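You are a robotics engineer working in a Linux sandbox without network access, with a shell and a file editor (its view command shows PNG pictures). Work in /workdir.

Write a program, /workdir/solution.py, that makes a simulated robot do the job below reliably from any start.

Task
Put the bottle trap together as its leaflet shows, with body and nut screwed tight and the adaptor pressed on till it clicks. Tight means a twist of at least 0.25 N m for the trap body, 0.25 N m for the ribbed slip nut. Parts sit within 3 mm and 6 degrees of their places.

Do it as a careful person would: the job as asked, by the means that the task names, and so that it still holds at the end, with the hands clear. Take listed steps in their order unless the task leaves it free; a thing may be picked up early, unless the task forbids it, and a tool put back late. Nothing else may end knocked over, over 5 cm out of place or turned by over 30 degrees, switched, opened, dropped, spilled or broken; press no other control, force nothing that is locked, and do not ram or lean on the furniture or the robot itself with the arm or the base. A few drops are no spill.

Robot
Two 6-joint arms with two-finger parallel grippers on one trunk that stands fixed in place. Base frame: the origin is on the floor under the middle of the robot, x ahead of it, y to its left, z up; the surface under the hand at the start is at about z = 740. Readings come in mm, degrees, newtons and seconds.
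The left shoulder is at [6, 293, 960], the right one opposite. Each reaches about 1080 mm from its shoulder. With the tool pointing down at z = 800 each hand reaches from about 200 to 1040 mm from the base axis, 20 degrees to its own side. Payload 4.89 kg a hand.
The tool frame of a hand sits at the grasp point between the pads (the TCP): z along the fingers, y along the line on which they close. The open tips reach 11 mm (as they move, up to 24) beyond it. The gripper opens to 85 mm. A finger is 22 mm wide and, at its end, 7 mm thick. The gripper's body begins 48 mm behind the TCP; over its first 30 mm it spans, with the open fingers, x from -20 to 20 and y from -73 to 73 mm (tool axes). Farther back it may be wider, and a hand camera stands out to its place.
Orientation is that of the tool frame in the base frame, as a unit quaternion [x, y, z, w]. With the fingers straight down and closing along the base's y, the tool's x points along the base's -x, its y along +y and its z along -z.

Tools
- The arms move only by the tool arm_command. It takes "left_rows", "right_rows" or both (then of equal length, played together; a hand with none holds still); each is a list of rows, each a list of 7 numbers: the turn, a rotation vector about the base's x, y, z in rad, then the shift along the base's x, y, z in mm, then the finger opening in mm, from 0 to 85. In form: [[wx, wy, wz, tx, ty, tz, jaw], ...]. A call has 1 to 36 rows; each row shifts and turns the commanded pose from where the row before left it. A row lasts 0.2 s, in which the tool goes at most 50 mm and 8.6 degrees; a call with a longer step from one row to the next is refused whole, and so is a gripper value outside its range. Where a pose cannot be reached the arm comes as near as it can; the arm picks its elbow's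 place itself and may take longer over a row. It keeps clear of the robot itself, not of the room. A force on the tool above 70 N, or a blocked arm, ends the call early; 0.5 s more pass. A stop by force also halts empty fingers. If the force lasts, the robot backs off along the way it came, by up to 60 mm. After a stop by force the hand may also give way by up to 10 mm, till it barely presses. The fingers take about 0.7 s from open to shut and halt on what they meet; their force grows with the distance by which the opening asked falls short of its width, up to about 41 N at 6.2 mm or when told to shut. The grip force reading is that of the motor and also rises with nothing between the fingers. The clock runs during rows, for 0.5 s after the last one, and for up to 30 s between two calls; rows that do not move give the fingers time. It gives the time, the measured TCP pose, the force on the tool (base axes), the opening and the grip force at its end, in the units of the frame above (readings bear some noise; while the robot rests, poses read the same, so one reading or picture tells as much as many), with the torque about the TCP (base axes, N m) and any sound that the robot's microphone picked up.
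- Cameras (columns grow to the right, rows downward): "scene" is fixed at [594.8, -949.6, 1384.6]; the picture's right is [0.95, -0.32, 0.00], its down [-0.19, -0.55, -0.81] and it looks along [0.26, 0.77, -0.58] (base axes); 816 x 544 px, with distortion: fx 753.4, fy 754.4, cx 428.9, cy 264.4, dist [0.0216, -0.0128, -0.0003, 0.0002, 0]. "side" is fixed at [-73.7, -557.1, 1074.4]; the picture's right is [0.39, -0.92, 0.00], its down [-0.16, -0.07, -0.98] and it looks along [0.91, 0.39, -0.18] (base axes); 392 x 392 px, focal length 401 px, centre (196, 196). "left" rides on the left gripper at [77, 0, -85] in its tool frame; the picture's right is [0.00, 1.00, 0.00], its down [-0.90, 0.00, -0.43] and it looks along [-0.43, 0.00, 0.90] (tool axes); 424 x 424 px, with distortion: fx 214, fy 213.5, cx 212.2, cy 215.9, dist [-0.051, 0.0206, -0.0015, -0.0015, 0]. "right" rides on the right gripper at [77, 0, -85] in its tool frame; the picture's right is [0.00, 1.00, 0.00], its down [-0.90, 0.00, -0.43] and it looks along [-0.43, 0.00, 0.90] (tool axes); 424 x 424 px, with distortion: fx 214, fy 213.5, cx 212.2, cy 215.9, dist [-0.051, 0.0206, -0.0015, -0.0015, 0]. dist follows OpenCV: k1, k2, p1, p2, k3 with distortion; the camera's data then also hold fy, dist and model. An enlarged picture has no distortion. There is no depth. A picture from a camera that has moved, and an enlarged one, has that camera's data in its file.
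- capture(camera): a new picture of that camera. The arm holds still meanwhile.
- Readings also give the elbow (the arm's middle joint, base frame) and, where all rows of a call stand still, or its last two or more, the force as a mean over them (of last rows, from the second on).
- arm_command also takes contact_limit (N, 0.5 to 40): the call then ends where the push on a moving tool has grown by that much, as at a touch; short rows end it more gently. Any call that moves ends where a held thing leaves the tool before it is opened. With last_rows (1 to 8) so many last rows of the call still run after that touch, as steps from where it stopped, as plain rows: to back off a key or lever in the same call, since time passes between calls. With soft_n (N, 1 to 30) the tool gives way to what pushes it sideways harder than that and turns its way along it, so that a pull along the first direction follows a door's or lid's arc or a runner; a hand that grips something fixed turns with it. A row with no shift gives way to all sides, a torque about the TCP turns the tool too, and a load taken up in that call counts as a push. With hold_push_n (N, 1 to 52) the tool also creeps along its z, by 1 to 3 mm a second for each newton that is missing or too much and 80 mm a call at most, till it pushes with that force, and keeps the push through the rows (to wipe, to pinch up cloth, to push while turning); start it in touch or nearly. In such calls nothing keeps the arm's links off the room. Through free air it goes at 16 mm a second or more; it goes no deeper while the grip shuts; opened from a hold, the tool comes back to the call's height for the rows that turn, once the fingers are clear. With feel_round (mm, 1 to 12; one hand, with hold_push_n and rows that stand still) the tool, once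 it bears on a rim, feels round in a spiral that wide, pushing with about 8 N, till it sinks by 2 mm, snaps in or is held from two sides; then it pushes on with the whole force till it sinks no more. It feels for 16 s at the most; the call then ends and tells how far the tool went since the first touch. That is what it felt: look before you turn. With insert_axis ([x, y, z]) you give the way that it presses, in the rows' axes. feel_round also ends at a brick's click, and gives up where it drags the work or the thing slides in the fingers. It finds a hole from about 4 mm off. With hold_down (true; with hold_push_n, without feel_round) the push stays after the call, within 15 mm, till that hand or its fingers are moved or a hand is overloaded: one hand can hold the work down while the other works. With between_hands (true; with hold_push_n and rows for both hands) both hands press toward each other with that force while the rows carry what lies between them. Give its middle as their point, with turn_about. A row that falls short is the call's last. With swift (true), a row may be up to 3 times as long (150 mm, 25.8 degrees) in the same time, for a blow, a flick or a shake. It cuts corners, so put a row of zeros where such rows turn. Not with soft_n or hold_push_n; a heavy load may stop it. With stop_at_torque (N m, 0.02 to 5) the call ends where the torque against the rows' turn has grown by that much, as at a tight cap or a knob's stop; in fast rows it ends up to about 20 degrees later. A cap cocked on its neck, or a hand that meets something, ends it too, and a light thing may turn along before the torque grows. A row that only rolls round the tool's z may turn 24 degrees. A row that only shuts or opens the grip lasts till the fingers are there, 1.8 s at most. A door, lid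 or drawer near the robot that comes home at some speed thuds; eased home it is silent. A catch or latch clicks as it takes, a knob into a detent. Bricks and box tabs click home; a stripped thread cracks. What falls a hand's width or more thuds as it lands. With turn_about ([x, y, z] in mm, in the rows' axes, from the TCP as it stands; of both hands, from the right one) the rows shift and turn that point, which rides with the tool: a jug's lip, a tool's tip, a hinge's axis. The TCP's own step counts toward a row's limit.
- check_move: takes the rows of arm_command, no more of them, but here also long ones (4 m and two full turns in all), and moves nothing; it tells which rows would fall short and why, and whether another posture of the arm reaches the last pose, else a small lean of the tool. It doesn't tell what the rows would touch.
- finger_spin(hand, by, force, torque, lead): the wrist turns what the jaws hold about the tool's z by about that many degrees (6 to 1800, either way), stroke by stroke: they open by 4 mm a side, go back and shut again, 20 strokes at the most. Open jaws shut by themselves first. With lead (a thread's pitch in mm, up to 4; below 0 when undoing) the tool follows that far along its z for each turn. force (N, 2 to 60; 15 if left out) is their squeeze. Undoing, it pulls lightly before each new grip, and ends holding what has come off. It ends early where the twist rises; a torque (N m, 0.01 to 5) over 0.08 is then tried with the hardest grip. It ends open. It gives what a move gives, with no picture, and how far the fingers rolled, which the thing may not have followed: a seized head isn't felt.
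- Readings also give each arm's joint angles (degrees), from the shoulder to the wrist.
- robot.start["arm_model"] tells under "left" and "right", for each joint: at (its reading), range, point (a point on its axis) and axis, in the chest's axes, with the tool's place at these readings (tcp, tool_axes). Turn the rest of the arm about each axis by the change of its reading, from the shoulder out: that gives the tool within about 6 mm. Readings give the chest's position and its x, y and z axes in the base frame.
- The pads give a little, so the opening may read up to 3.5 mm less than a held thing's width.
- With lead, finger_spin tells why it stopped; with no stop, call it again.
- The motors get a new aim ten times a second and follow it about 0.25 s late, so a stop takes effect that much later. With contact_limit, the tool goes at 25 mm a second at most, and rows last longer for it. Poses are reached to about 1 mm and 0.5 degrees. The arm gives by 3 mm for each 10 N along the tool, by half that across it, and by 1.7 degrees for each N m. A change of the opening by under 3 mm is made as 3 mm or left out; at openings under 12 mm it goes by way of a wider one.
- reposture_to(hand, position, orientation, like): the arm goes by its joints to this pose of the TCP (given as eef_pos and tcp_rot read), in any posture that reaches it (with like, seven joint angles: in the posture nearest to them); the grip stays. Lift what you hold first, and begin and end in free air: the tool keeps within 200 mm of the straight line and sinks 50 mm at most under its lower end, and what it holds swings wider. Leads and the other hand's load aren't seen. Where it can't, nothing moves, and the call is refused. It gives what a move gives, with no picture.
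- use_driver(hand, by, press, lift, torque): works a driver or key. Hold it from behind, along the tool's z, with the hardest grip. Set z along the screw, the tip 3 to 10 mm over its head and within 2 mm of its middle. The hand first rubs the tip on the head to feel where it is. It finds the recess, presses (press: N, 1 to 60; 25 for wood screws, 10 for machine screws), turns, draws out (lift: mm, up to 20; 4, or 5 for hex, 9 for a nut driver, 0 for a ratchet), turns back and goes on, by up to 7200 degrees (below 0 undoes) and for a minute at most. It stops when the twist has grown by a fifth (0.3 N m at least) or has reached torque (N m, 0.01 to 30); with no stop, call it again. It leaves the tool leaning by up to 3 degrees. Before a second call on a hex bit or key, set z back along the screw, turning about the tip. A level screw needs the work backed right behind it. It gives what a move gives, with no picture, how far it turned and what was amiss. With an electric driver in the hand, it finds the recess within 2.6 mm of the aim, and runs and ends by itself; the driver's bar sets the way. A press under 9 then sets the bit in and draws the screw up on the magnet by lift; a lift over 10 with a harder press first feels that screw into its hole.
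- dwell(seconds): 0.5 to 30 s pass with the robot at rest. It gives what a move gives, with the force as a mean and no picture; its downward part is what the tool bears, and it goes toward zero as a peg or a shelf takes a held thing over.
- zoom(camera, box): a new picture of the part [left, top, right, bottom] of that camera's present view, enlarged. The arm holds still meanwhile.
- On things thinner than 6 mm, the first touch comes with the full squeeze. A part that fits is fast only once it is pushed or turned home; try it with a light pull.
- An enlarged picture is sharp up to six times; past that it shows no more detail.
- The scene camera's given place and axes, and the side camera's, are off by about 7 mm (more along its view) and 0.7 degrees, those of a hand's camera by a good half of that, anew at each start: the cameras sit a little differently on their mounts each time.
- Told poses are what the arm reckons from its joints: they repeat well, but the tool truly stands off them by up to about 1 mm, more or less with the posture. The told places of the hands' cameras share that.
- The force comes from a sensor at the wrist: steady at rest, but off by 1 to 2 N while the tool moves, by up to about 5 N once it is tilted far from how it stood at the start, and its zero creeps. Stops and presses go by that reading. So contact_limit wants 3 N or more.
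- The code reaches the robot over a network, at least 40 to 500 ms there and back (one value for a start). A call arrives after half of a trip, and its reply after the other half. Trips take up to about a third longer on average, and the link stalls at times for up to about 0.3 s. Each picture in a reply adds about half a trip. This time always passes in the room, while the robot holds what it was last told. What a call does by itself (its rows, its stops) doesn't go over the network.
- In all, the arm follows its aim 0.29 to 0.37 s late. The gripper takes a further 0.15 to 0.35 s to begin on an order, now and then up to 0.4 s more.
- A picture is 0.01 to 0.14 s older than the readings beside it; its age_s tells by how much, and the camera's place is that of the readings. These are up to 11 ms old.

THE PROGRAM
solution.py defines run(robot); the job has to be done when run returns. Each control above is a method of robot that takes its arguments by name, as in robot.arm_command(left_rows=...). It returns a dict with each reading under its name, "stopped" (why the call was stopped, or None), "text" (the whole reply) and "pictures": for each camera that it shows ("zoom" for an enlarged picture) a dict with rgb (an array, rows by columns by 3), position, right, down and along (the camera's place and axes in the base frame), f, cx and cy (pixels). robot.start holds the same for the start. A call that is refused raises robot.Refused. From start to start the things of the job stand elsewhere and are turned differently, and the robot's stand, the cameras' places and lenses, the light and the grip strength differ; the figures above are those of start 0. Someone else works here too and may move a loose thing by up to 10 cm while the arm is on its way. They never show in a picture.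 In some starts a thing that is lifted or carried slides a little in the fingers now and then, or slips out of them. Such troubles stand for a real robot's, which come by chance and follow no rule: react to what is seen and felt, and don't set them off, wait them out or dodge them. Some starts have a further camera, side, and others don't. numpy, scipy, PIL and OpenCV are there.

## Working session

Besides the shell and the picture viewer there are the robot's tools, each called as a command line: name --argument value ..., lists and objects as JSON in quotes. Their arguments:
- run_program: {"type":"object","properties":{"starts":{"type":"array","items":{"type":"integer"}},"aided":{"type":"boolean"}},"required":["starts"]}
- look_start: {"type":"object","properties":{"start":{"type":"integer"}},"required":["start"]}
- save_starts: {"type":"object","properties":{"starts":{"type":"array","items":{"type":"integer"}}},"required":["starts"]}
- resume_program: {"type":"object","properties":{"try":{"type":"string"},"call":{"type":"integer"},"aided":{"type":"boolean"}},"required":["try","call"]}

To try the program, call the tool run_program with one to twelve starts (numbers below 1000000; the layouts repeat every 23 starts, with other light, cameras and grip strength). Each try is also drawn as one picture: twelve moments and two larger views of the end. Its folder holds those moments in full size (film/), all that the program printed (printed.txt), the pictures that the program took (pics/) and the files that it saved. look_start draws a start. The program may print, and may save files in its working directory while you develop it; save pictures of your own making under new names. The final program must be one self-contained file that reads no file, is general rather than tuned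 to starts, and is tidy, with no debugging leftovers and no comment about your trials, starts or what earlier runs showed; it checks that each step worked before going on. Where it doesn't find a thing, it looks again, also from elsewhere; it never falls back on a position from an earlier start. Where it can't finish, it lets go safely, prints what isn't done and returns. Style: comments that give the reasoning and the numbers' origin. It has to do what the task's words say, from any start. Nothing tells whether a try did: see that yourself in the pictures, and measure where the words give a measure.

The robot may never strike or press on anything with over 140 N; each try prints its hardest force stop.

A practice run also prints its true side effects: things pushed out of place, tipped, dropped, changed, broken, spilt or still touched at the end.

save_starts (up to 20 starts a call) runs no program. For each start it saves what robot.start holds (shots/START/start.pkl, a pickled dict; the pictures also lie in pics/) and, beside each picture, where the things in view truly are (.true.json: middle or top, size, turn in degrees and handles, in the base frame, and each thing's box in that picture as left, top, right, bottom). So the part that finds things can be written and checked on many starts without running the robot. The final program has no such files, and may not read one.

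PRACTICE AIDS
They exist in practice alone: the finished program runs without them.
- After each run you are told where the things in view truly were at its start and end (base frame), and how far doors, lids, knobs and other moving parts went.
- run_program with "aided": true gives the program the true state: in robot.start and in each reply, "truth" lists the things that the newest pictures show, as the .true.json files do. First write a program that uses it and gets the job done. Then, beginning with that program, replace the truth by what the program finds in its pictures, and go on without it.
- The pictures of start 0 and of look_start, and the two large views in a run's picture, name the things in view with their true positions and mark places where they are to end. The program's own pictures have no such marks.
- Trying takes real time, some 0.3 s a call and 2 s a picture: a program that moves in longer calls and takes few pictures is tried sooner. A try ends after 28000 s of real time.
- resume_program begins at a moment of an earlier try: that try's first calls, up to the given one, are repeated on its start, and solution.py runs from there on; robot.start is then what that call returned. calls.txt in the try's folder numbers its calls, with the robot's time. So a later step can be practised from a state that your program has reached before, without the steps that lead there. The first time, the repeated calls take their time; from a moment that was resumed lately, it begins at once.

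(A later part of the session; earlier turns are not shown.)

View /workdir/dev/ov0.png

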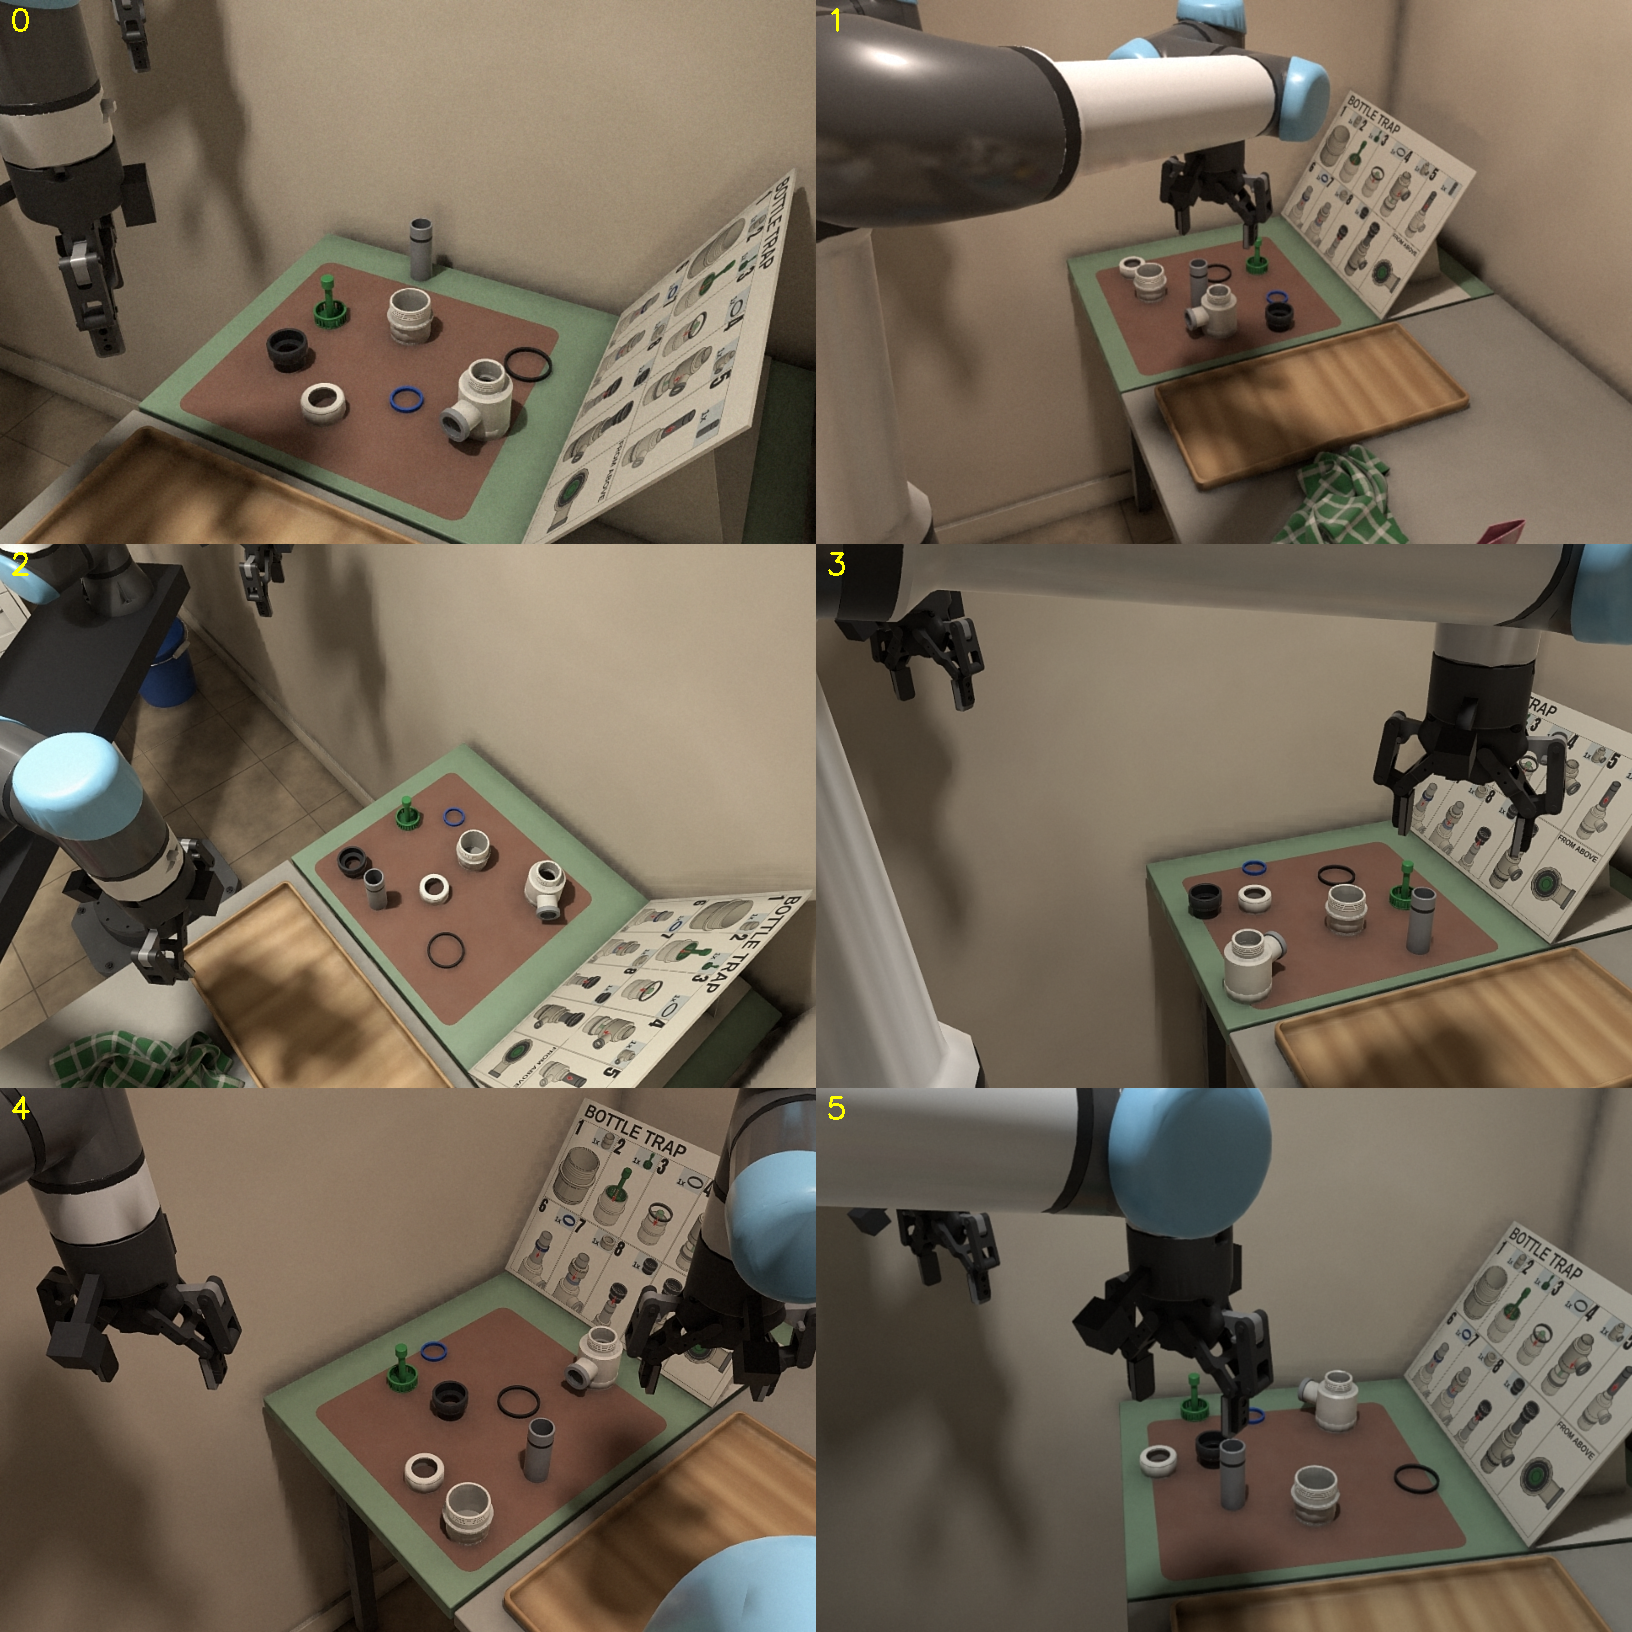

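View /workdir/dev/ov1.png

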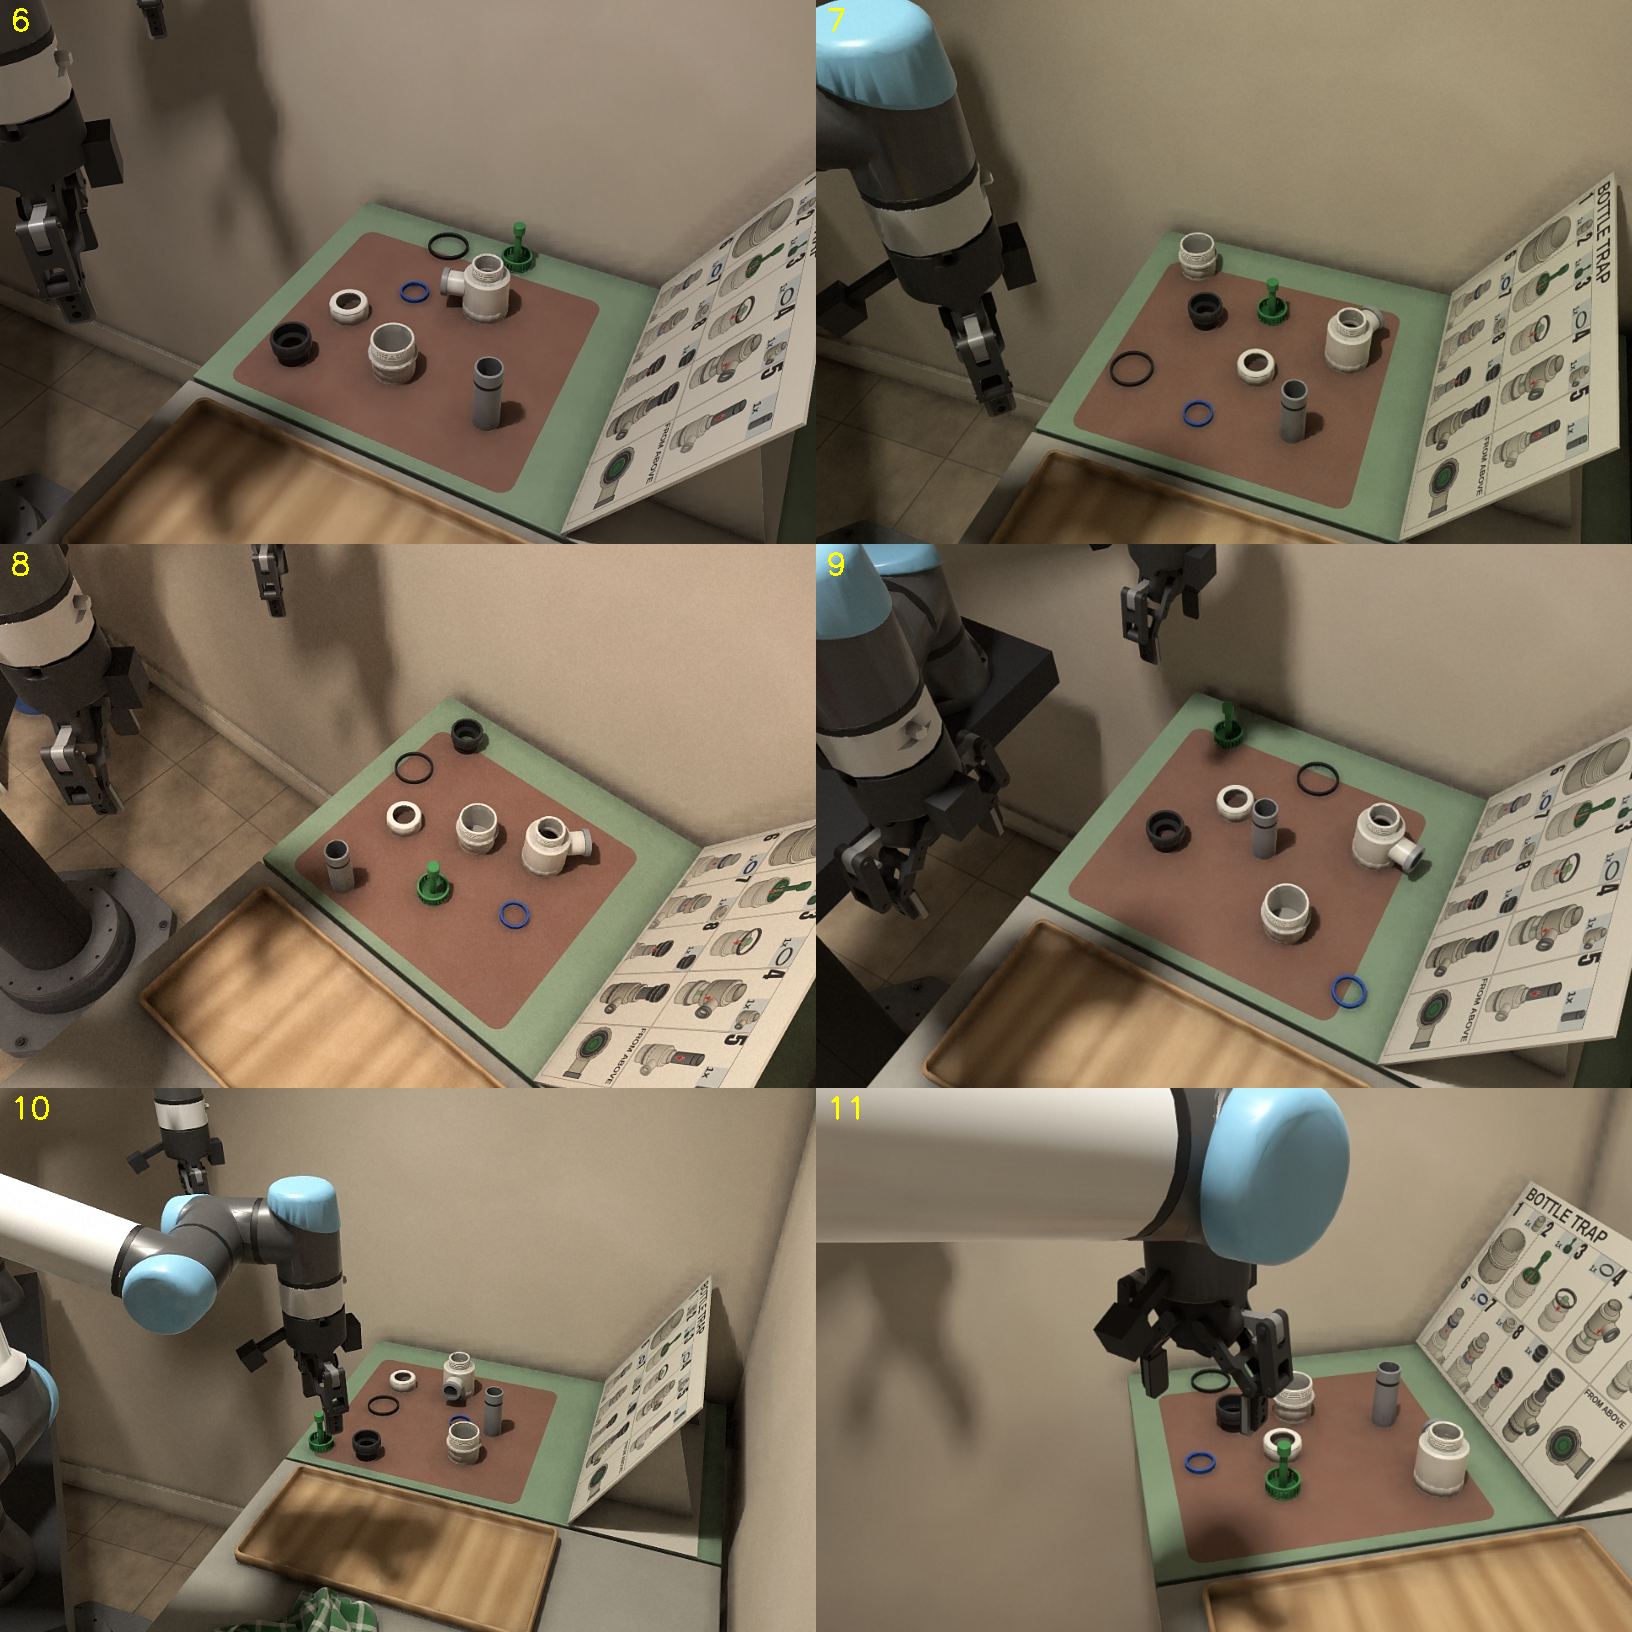

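View /workdir/dev/ov2.png

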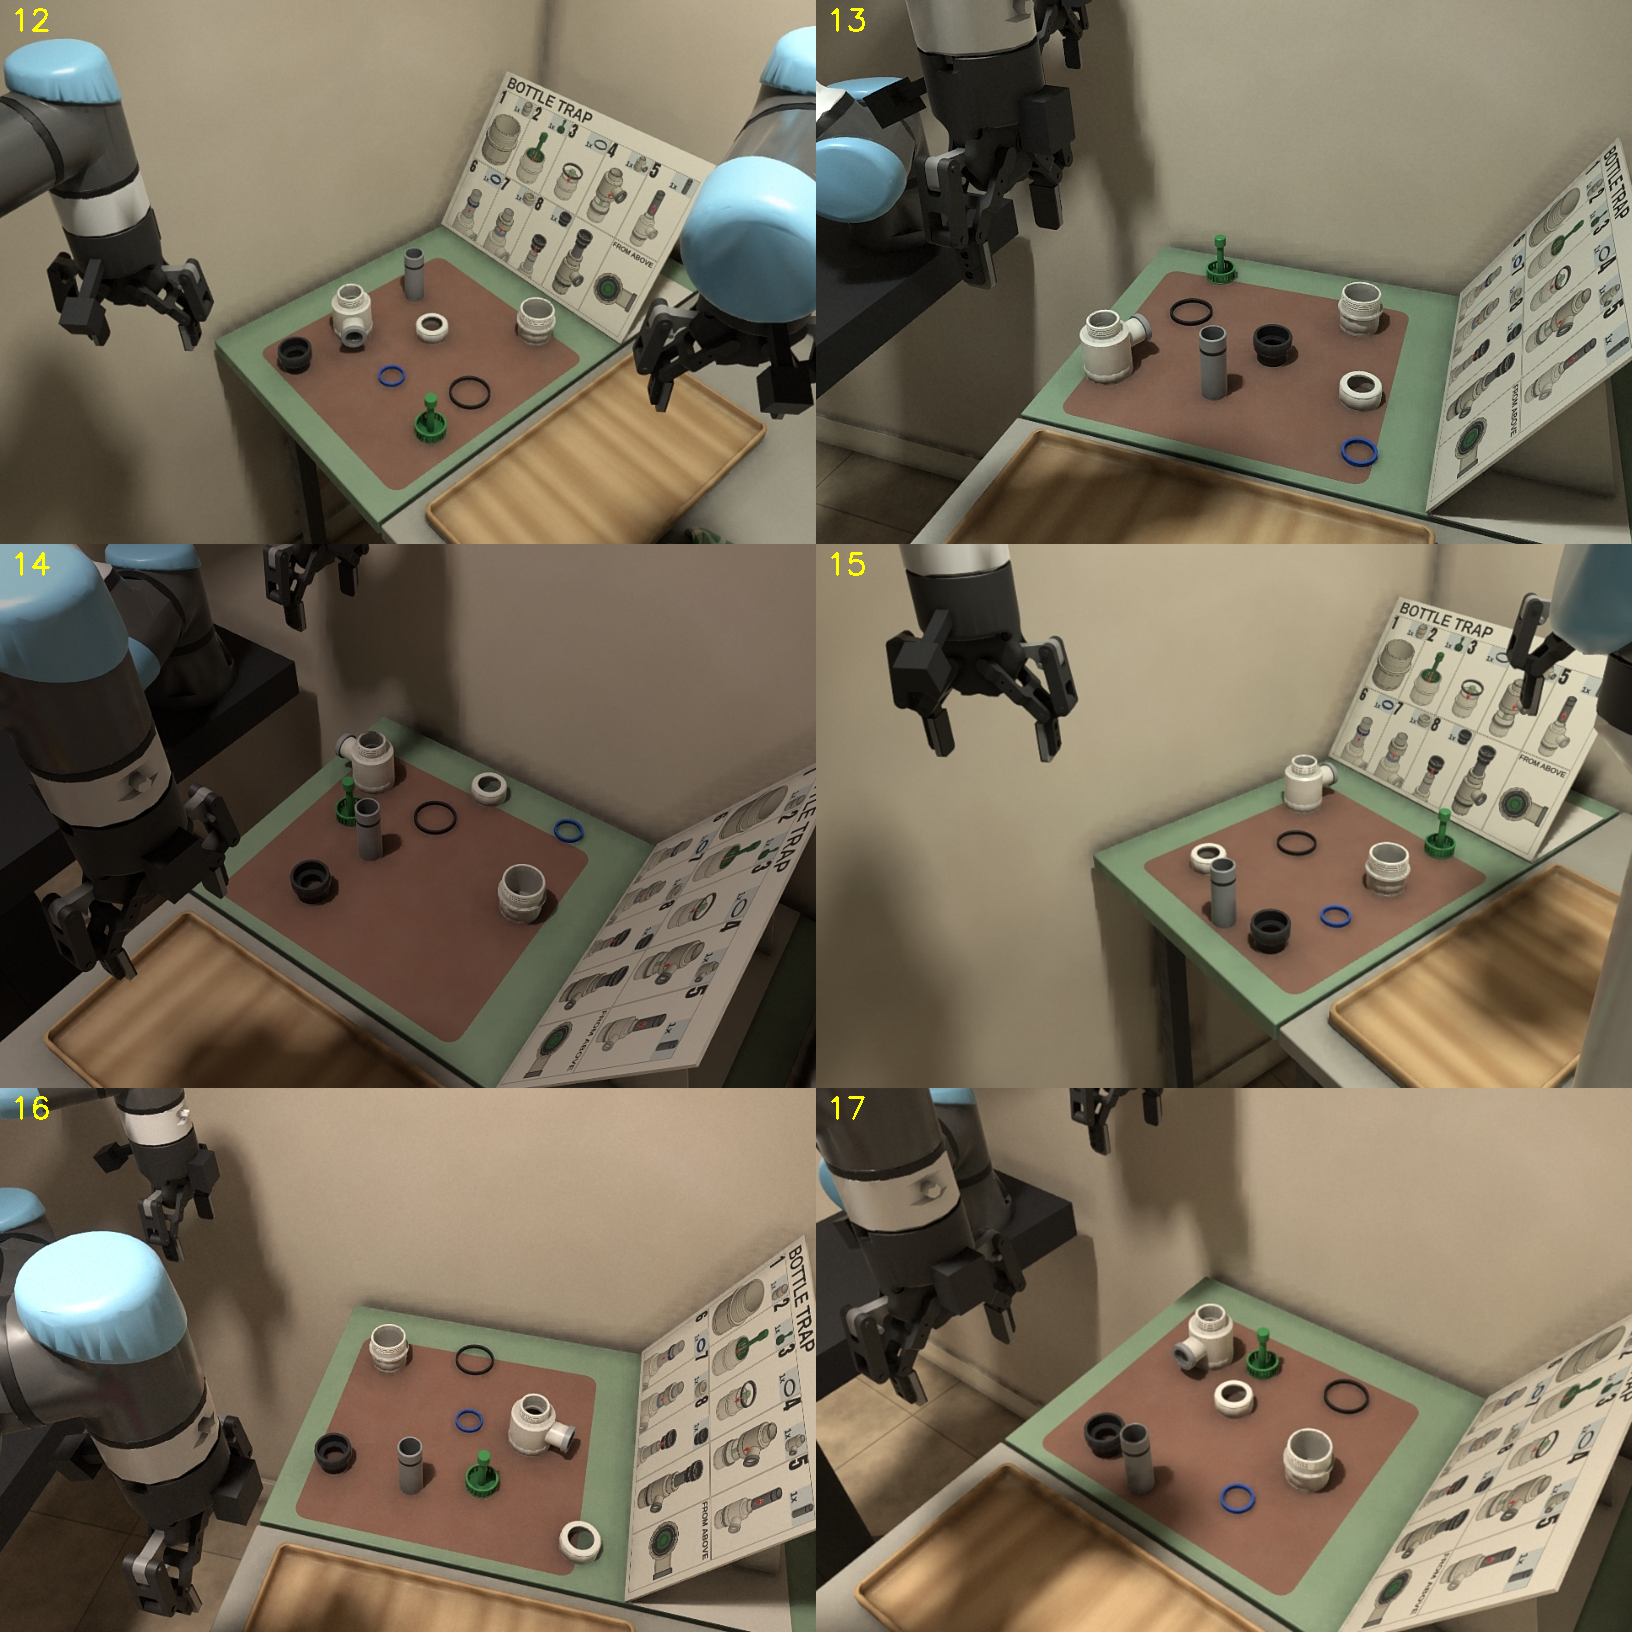

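View /workdir/dev/ov3.png

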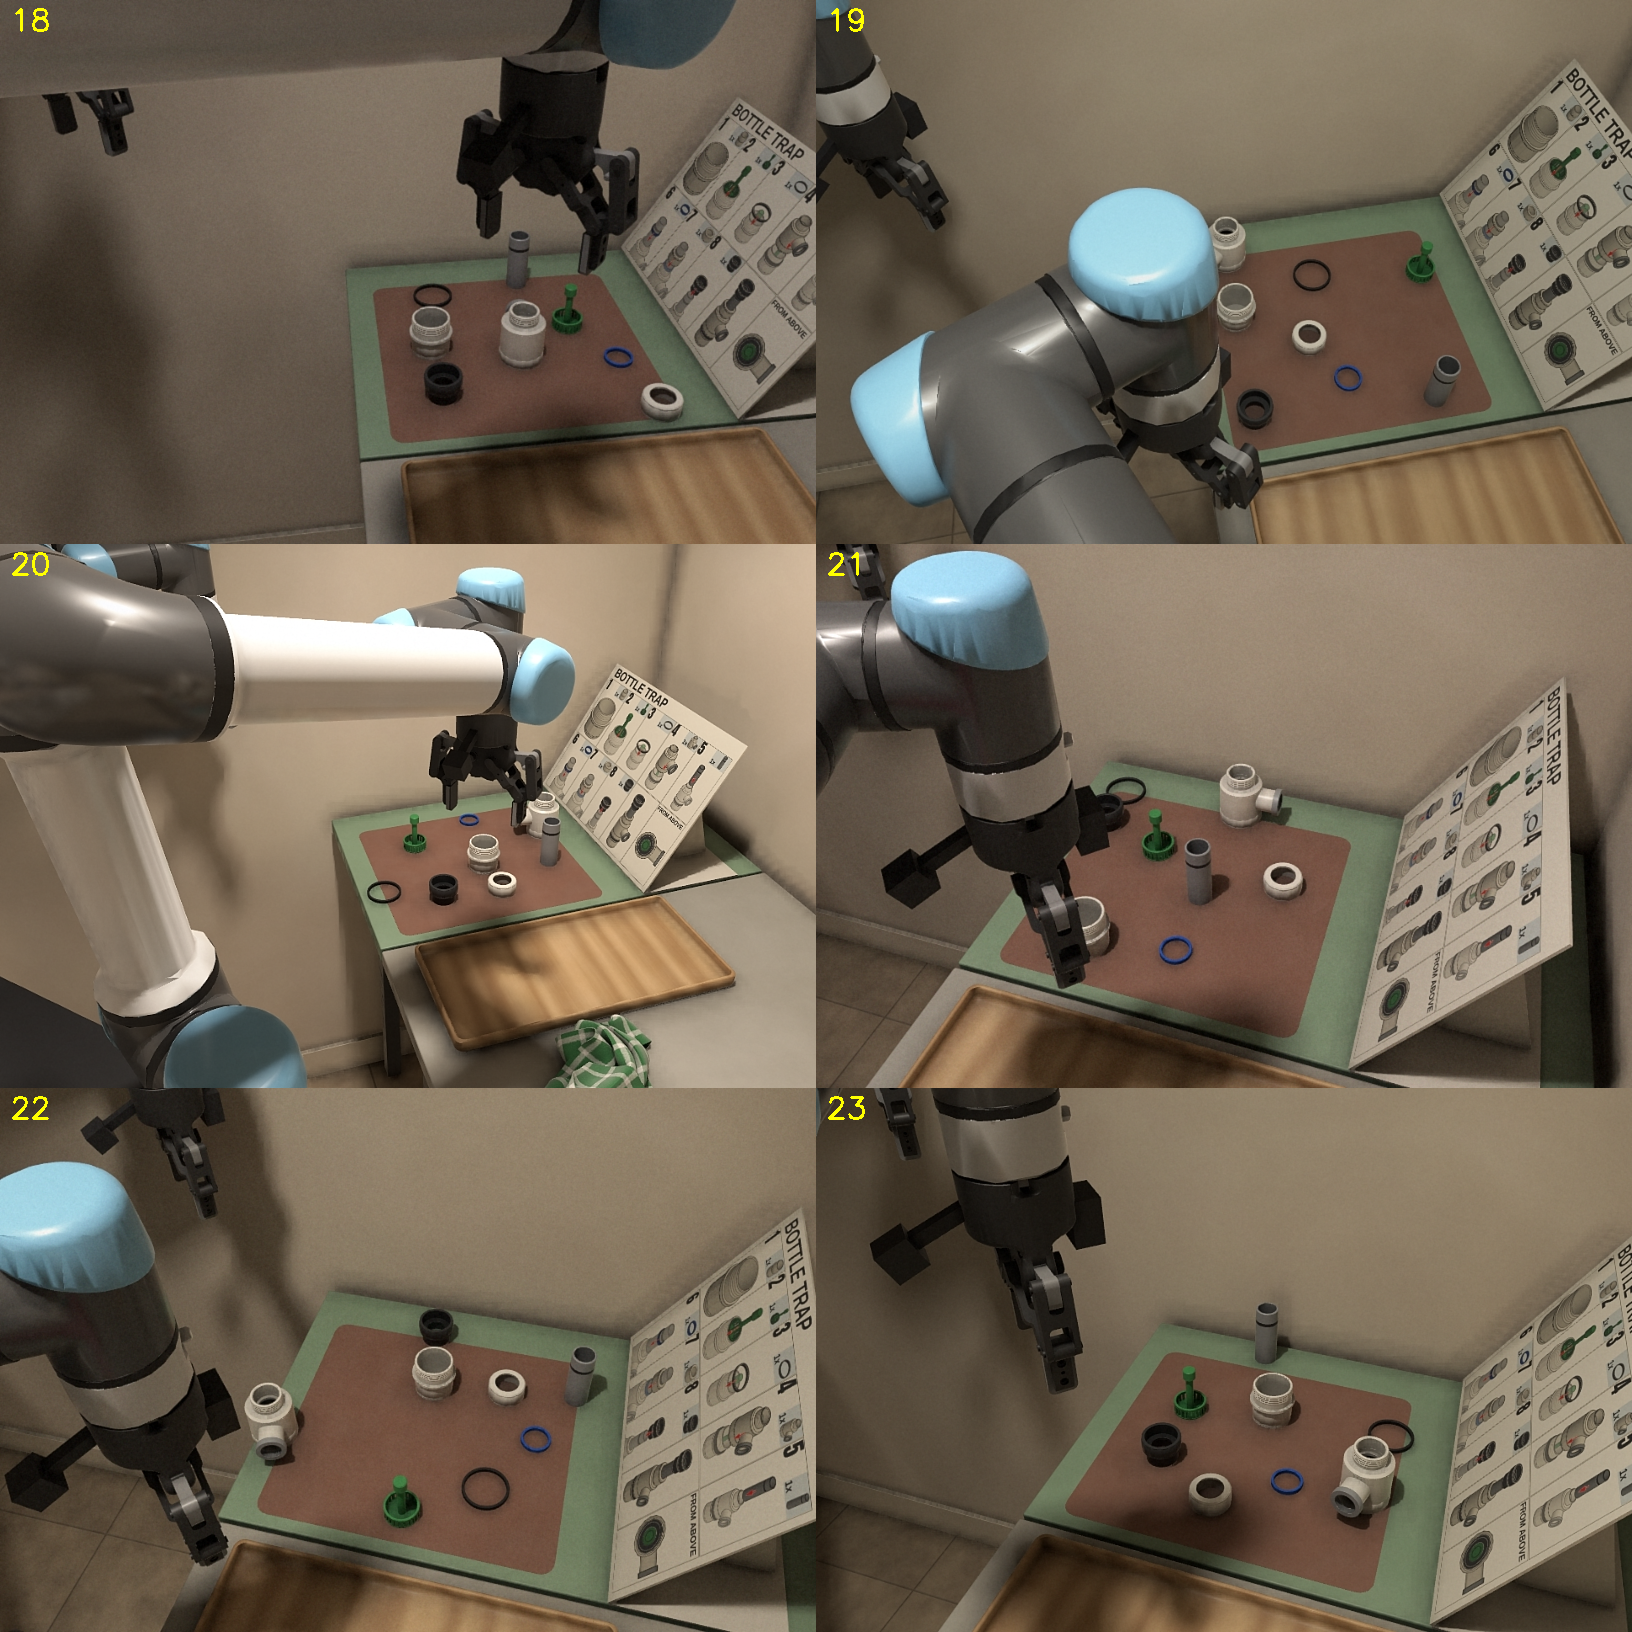

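```bash
cd /workdir; cat > solution.py <<'E'
import numpy as np
def run(robot):
    s=robot.start
    print(s.keys())
    print(s['truth'])
    for box in ([440,60,720,340],[470,100,590,220],[560,130,690,260],[440,160,560,280],[520,200,670,330]):
        r=robot.zoom(camera='scene',box=box)
        print(r['text'], {k:(v.shape if k=='rgb' else v) for k,v in r['pictures']['zoom'].items()})
    for cx,cy,h in ((537,320,35),(351,315,40),(414,273,35),(432,327,25),(295,355,28),(391,376,22),(469,392,28),(431,420,35)):
        r=robot.zoom(camera='scene',box=[cx-h,cy-h,cx+h,cy+h])
        print({k:(v.shape if k=='rgb' else v) for k,v in r['pictures']['zoom'].items()})
    print(r.get('truth'))
E
```

```text
(no output)
```

run_program --starts '[12]' --aided true

```text
start 12: the program ran to its end; ended at 3 s after 13 calls; force stops 0; side effects: none; picture: runs/004_start12/film.png
truly, at the start (base frame, mm): trap bowl middle [900.0, -380.0, 768.0], turned 37.0 degrees; scrap sieve middle [697.0, -231.0, 775.0], turned 92.0 degrees; bowl seal middle [769.0, -282.0, 743.0], turned -97.0 degrees; inlet tube middle [979.0, -183.0, 785.0], turned -43.0 degrees; tube washer middle [792.0, -166.0, 743.0], turned 110.0 degrees; trap body middle [874.0, -97.0, 780.0], turned -168.0 degrees; ribbed slip nut middle [889.0, -219.0, 752.0], turned -45.0 degrees; waste adaptor middle [806.0, -21.0, 758.0], turned -51.0 degrees; hand towel middle [445.0, -562.0, 760.0], its own corners [[540.0, -600.0, 741.0], [509.0, -508.0, 741.0], [290.0, -562.0, 741.0], [461.0, -544.0, 768.0]], 24% lying open; wooden linen tray middle [643.0, -460.0, 751.0], turned -135.0 degrees
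truly, at the end (base frame, mm): trap bowl middle [900.0, -380.0, 768.0], turned 37.0 degrees; scrap sieve middle [697.0, -231.0, 775.0], turned 92.0 degrees; bowl seal middle [769.0, -282.0, 743.0], turned -97.0 degrees; inlet tube middle [979.0, -183.0, 785.0], turned -43.0 degrees; tube washer middle [792.0, -166.0, 743.0], turned 110.0 degrees; trap body middle [874.0, -97.0, 780.0], turned -168.0 degrees; ribbed slip nut middle [889.0, -219.0, 752.0], turned -45.0 degrees; waste adaptor middle [806.0, -21.0, 758.0], turned -51.0 degrees; hand towel middle [445.0, -562.0, 760.0], its own corners [[540.0, -600.0, 741.0], [509.0, -508.0, 741.0], [290.0, -562.0, 741.0], [461.0, -544.0, 768.0]], 24% lying open; wooden linen tray middle [643.0, -460.0, 751.0], turned -135.0 degrees
2]), 'along': array([ 0.7732,  0.0557, -0.6317]), 'f': 7308.1, 'cx': 1705.6, 'cy': -606.3, 'age_s': 0.087, 'rgb': (542, 816, 3)}
{'position': array([  32.4, -279. , 1561.9]), 'right': array([ 0.0719, -0.9974,  0.    ]), 'down': array([-0.63  , -0.0454, -0.7752]), 'along': array([ 0.7732,  0.0557, -0.6317]), 'f': 9288.5, 'cx': 875.3, 'cy': -1102.5, 'age_s': 0.069, 'rgb': (542, 816, 3)}
{'position': array([  32.4, -279. , 1561.9]), 'right': array([ 0.0719, -0.9974,  0.    ]), 'down': array([-0.63  , -0.0454, -0.7752]), 'along': array([ 0.7732,  0.0557, -0.6317]), 'f': 7308.1, 'cx': 19.4, 'cy': -964.2, 'age_s': 0.062, 'rgb': (542, 816, 3)}
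{'position': array([  32.4, -279. , 1561.9]), 'right': array([ 0.0719, -0.9974,  0.    ]), 'down': array([-0.63  , -0.0454, -0.7752]), 'along': array([ 0.7732,  0.0557, -0.6317]), 'f': 5850.0, 'cx': 391.6, 'cy': -934.7, 'age_s': 0.101, 'rgb': (542, 816, 3)}
[{'name': 'trap bowl', 'centre': [900.0, -380.0, 768.0], 'size': [59.0, 59.0, 56.0], 'yaw': 37.0, 'tilt': 0, 'foot_top_z': [740.0, 796.0]}, {'name': 'scrap sieve', 'centre': [697.0, -231.0, 775.0], 'size': [44.0, 44.0, 70.0], 'yaw': 92.0, 'tilt': 0, 'foot_top_z': [740.0, 810.0]}, {'name': 'bowl seal', 'centre': [769.0, -282.0, 743.0], 'size': [59.0, 59.0, 7.0], 'yaw': -97.0, 'tilt': 0, 'foot_top_z': [740.0, 747.0]}, {'name': 'inlet tube', 'centre': [979.0, -183.0, 785.0], 'size': [31.0, 31.0, 90.0], 'yaw': -43.0, 'tilt': 0, 'foot_top_z': [740.0, 830.0]}, {'name': 'tube washer', 'centre': [792.0, -166.0, 743.0], 'size': [38.0, 38.0, 7.0], 'yaw': 110.0, 'tilt': 0, 'foot_top_z': [740.0, 747.0]}, {'name': 'trap body', 'centre': [874.0, -97.0, 780.0], 'size': [87.0, 59.0, 80.0], 'yaw': -168.0, 'tilt': 0, 'foot_top_z': [740.0, 820.0]}, {'name': 'ribbed slip nut', 'centre': [889.0, -219.0, 752.0], 'size': [48.0, 48.0, 23.0], 'yaw': -45.0, 'tilt': 0, 'foot_top_z': [740.0, 763.0]}, {'name': 'waste adaptor', 'centre': [806.0, -21.0, 758.0], 'size': [47.0, 47.0, 36.0], 'yaw': -51.0, 'tilt': 0, 'foot_top_z': [740.0, 776.0]}, {'name': 'hand towel', 'centre': [445.0, -562.0, 760.0], 'corners': [[276.0, -537.0, 741.0], [439.0, -659.0, 744.0], [565.0, -564.0, 742.0], [492.0, -489.0, 751.0]], 'top_z': 802.0, 'own_corners': [[540.0, -600.0, 741.0], [509.0, -508.0, 741.0], [290.0, -562.0, 741.0], [461.0, -544.0, 768.0]], 'lies_open': 0.24}, {'name': 'wooden linen tray', 'centre': [643.0, -460.0, 751.0], 'size': [210.0, 440.0, 22.0], 'yaw':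 -135.0, 'tilt': 0, 'foot_top_z': [740.0, 762.0]}]
```

```bash
cd /workdir; ls -R runs/004_start12; cat runs/004_start12/calls.txt; head -c 6000 runs/004_start12/printed.txt | tail -c 4300
```

```text
runs/004_start12:
calls.txt
film
film.png
pics
printed.txt
solution.py

runs/004_start12/film:
00_0s.png
01_0s.png
02_0s.png
03_0s.png
04_0s.png
05_0s.png
06_3s.png
07_3s.png
08_3s.png
09_3s.png
10_3s.png
11_3s.png

runs/004_start12/pics:
000_left.json
000_left.png
000_right.json
000_right.png
000_scene.json
000_scene.png
000_side.json
000_side.png
001_zoom.json
001_zoom.png
002_zoom.json
002_zoom.png
003_zoom.json
003_zoom.png
004_zoom.json
004_zoom.png
005_zoom.json
005_zoom.png
006_zoom.json
006_zoom.png
007_zoom.json
007_zoom.png
008_zoom.json
008_zoom.png
009_zoom.json
009_zoom.png
010_zoom.json
010_zoom.png
011_zoom.json
011_zoom.png
012_zoom.json
012_zoom.png
013_zoom.json
013_zoom.png
1 0.1 s zoom
2 0.3 s zoom
3 0.6 s zoom
4 0.8 s zoom
5 1.1 s zoom
6 1.3 s zoom
7 1.6 s zoom
8 1.8 s zoom
9 2.1 s zoom
10 2.3 s zoom
11 2.5 s zoom
12 2.8 s zoom
13 3.0 s zoom
op_z': 802.0, 'own_corners': [[540.0, -600.0, 741.0], [509.0, -508.0, 741.0], [290.0, -562.0, 741.0], [461.0, -544.0, 768.0]], 'lies_open': 0.24}, {'name': 'wooden linen tray', 'centre': [643.0, -460.0, 751.0], 'size': [210.0, 440.0, 22.0], 'yaw': -135.0, 'tilt': 0, 'foot_top_z': [740.0, 762.0]}]
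1.94 times; it has an f, cx and cy of its own {'position': array([  32.4, -279. , 1561.9]), 'right': array([ 0.0719, -0.9974,  0.    ]), 'down': array([-0.63  , -0.0454, -0.7752]), 'along': array([ 0.7732,  0.0557, -0.6317]), 'f': 1462.0, 'cx': 115.6, 'cy': 395.3, 'age_s': 0.105, 'rgb': (542, 816, 3)}
4.53 times; it has an f, cx and cy of its own {'position': array([  32.4, -279. , 1561.9]), 'right': array([ 0.0719, -0.9974,  0.    ]), 'down': array([-0.63  , -0.0454, -0.7752]), 'along': array([ 0.7732,  0.0557, -0.6317]), 'f': 3410.8, 'cx': -49.1, 'cy': 742.3, 'age_s': 0.077, 'rgb': (542, 816, 3)}
4.18 times; it has an f, cx and cy of its own {'position': array([  32.4, -279. , 1561.9]), 'right': array([ 0.0719, -0.9974,  0.    ]), 'down': array([-0.63  , -0.0454, -0.7752]), 'along': array([ 0.7732,  0.0557, -0.6317]), 'f': 3148.2, 'cx': -409.9, 'cy': 560.0, 'age_s': 0.107, 'rgb': (542, 816, 3)}
4.52 times; it has an f, cx and cy of its own {'position': array([  32.4, -279. , 1561.9]), 'right': array([ 0.0719, -0.9974,  0.    ]), 'down': array([-0.63  , -0.0454, -0.7752]), 'along': array([ 0.7732,  0.0557, -0.6317]), 'f': 3408.4, 'cx': 86.5, 'cy': 471.2, 'age_s': 0.099, 'rgb': (542, 816, 3)}
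4.18 times; it has an f, cx and cy of its own {'position': array([  32.4, -279. , 1561.9]), 'right': array([ 0.0719, -0.9974,  0.    ]), 'down': array([-0.63  , -0.0454, -0.7752]), 'along': array([ 0.7732,  0.0557, -0.6317]), 'f': 3146.2, 'cx': -284.4, 'cy': 268.2, 'age_s': 0.071, 'rgb': (542, 816, 3)}
{'position': array([  32.4, -279. , 1561.9]), 'right': array([ 0.0719, -0.9974,  0.    ]), 'down': array([-0.63  , -0.0454, -0.7752]), 'along': array([ 0.7732,  0.0557, -0.6317]), 'f': 5843.0, 'cx': -429.9, 'cy': -159.5, 'age_s': 0.054, 'rgb': (542, 816, 3)}
{'position': array([  32.4, -279. , 1561.9]), 'right': array([ 0.0719, -0.9974,  0.    ]), 'down': array([-0.63  , -0.0454, -0.7752]), 'along': array([ 0.7732,  0.0557, -0.6317]), 'f': 5112.6, 'cx': 936.4, 'cy': -71.8, 'age_s': 0.093, 'rgb': (542, 816, 3)}
{'position': array([  32.4, -279. , 1561.9]), 'right': array([ 0.0719, -0.9974,  0.    ]), 'down': array([-0.63  , -0.0454, -0.7752]), 'along': array([ 0.7732,  0.0557, -0.6317]), 'f': 5843.0, 'cx': 523.4, 'cy': 204.1, 'age_s': 0.075, 'rgb': (542, 816, 3)}
{'position': array([  32.4, -279. , 1561.9]), 'right': array([ 0.0719, -0.9974,  0.    ]), 'down': array([-0.63  , -0.0454, -0.7752]), 'along': array([ 0.7732,  0.0557, -0.6317]), 'f': 8180.2, 'cx': 374.2, 'cy': -408.1, 'age_s': 0.048, 'rgb': (542, 816, 3)}
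{'position': array([  32.4, -279. , 1561.9]), 'right': array([ 0.0719, -0.9974,  0.    ]), 'down': array([-0.63  , -0.0454, -0.7752]), 'along': array([ 0.7732,  0.0557, -0.6317]), 'f': 7308.1, 'cx': 1705.6, 'cy': -606.3, 'age_s': 0.087, 'rgb': (542, 816, 3)}
{'position': array([  32.4, -279. , 1561.9]), 'right': array([ 0.0719, -0.9974,  0.    ]), 'down': array([-0.63  , -0.0454, -0.7752]), 'along': array([ 0.7732,  0.0557, -0.6317]), 'f': 9288.5, 'cx': 875.3, 'cy': -1102.5, 'age_s': 0.069, 'rgb': (542, 816, 3)}
{'position': array([  32.4, -279. , 1561.9]), 'right': array([ 0.0719, -0.9974,  0.    ]), 'down': array([-0.63  , -0.0454, -0.7752]), 'along': array([ 0.7732,  0.0557, -0.6317]), 'f': 7308.1, 'cx': 19.4, 'cy': -964.2, 'age_s': 0.062, 'rgb': (542, 816, 3)}
{'position': array([  32.4, -279. , 1561.9]), 'right': array([ 0.0719, -0.9974,  0.    ]), 'down': array([-0.63  , -0.0454, -0.7752]), 'along': array([ 0.7732,  0.0557, -0.6317]), 'f': 5850.0, 'cx': 391.6, 'cy': -934.7, 'age_s': 0.101, 'rgb': (542, 816, 3)}
[{'name': 'trap bowl', 'centre': [900.0, -380.0, 768.0], 'size': [59.0, 59.0, 56.0], 'yaw': 37.0, 'tilt': 0, 'foot_top_z': [740.0, 796.0]}, {'name': 'scrap sieve', 'centre': [697.0, -231.0, 775.0], 'size': [44.0, 44.0, 70.0], 'yaw': 92.0, 'tilt': 0, 'foot_top_z': [740.0, 810.0]}, {'name': 'bowl seal', 'centre': [769.0, -282.0, 743.0], 'size': [59.0, 59.0, 7.0], 'yaw': -97.0, 'tilt': 0, 'foot_top_z': [740.0, 747.0]}, {'
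```

View /workdir/runs/004_start12/film.png

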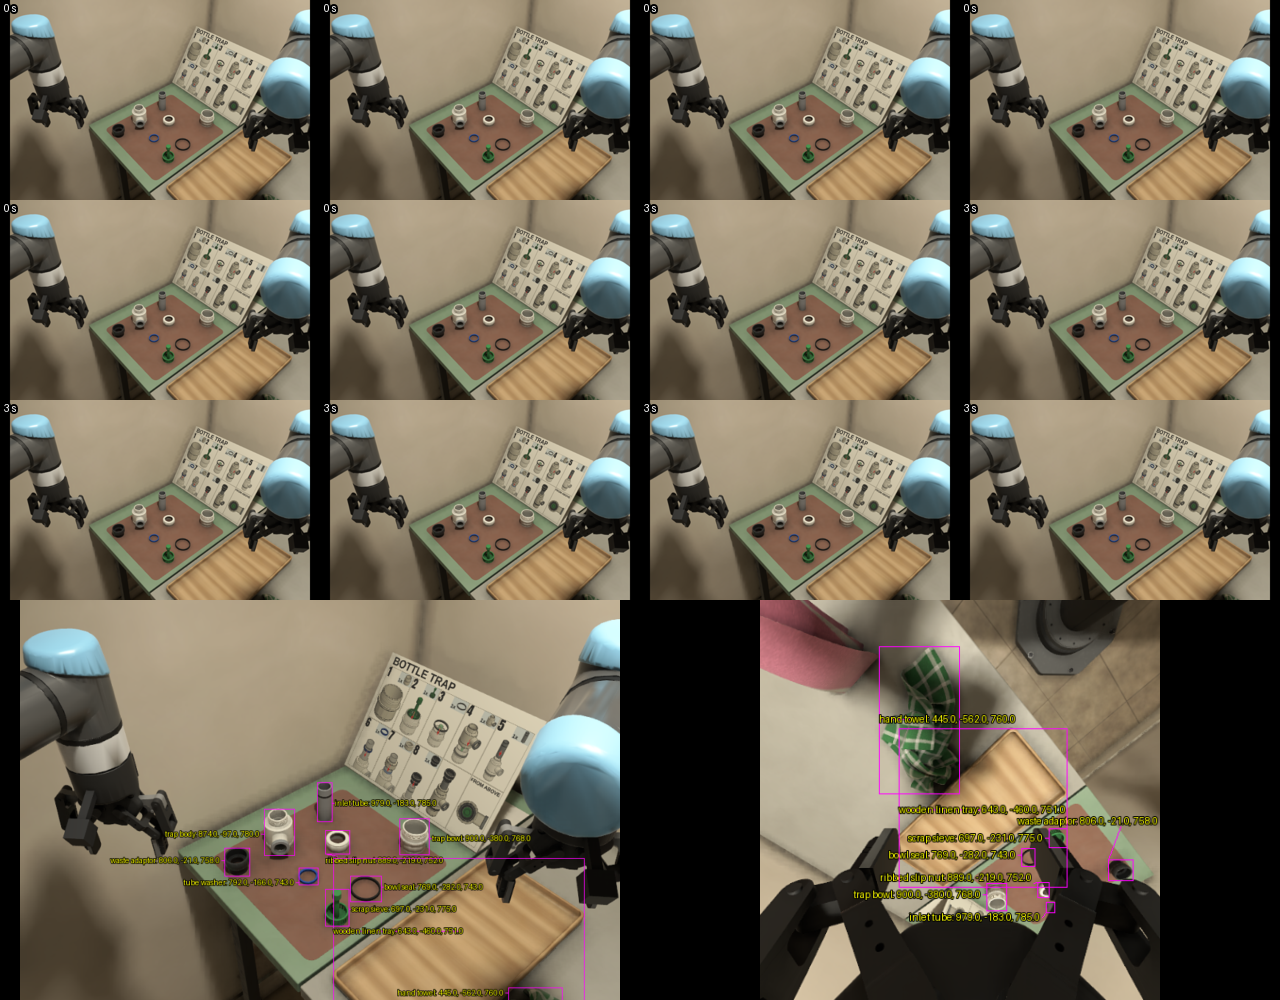

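```bash
cd /workdir; cat > dev/mont.py <<'E'
import sys,cv2,numpy as np,os
# usage: mont.py out cols width files...
out,cols,w=sys.argv[1],int(sys.argv[2]),int(sys.argv[3])
ims=[]
for f in sys.argv[4:]:
    i=cv2.imread(f); i=cv2.resize(i,(w,int(round(i.shape[0]*w/i.shape[1]))),interpolation=cv2.INTER_AREA if w<i.shape[1] else cv2.INTER_CUBIC)
    cv2.putText(i,os.path.basename(f)[:-4],(4,14),0,0.45,(0,255,255),1); ims.append(i)
h=max(i.shape[0] for i in ims)
ims=[np.pad(i,((0,h-i.shape[0]),(0,0),(0,0))) for i in ims]
while len(ims)%cols: ims.append(np.zeros_like(ims[0]))
cv2.imwrite(out,np.vstack([np.hstack(ims[k:k+cols]) for k in range(0,len(ims),cols)]))
E
P=runs/004_start12/pics; python3 dev/mont.py dev/m1.png 2 816 $P/00[2-5]_zoom.png; python3 dev/mont.py dev/m2.png 3 600 $P/00[6-9]_zoom.png $P/01?_zoom.png
```

```text
(no output)
```

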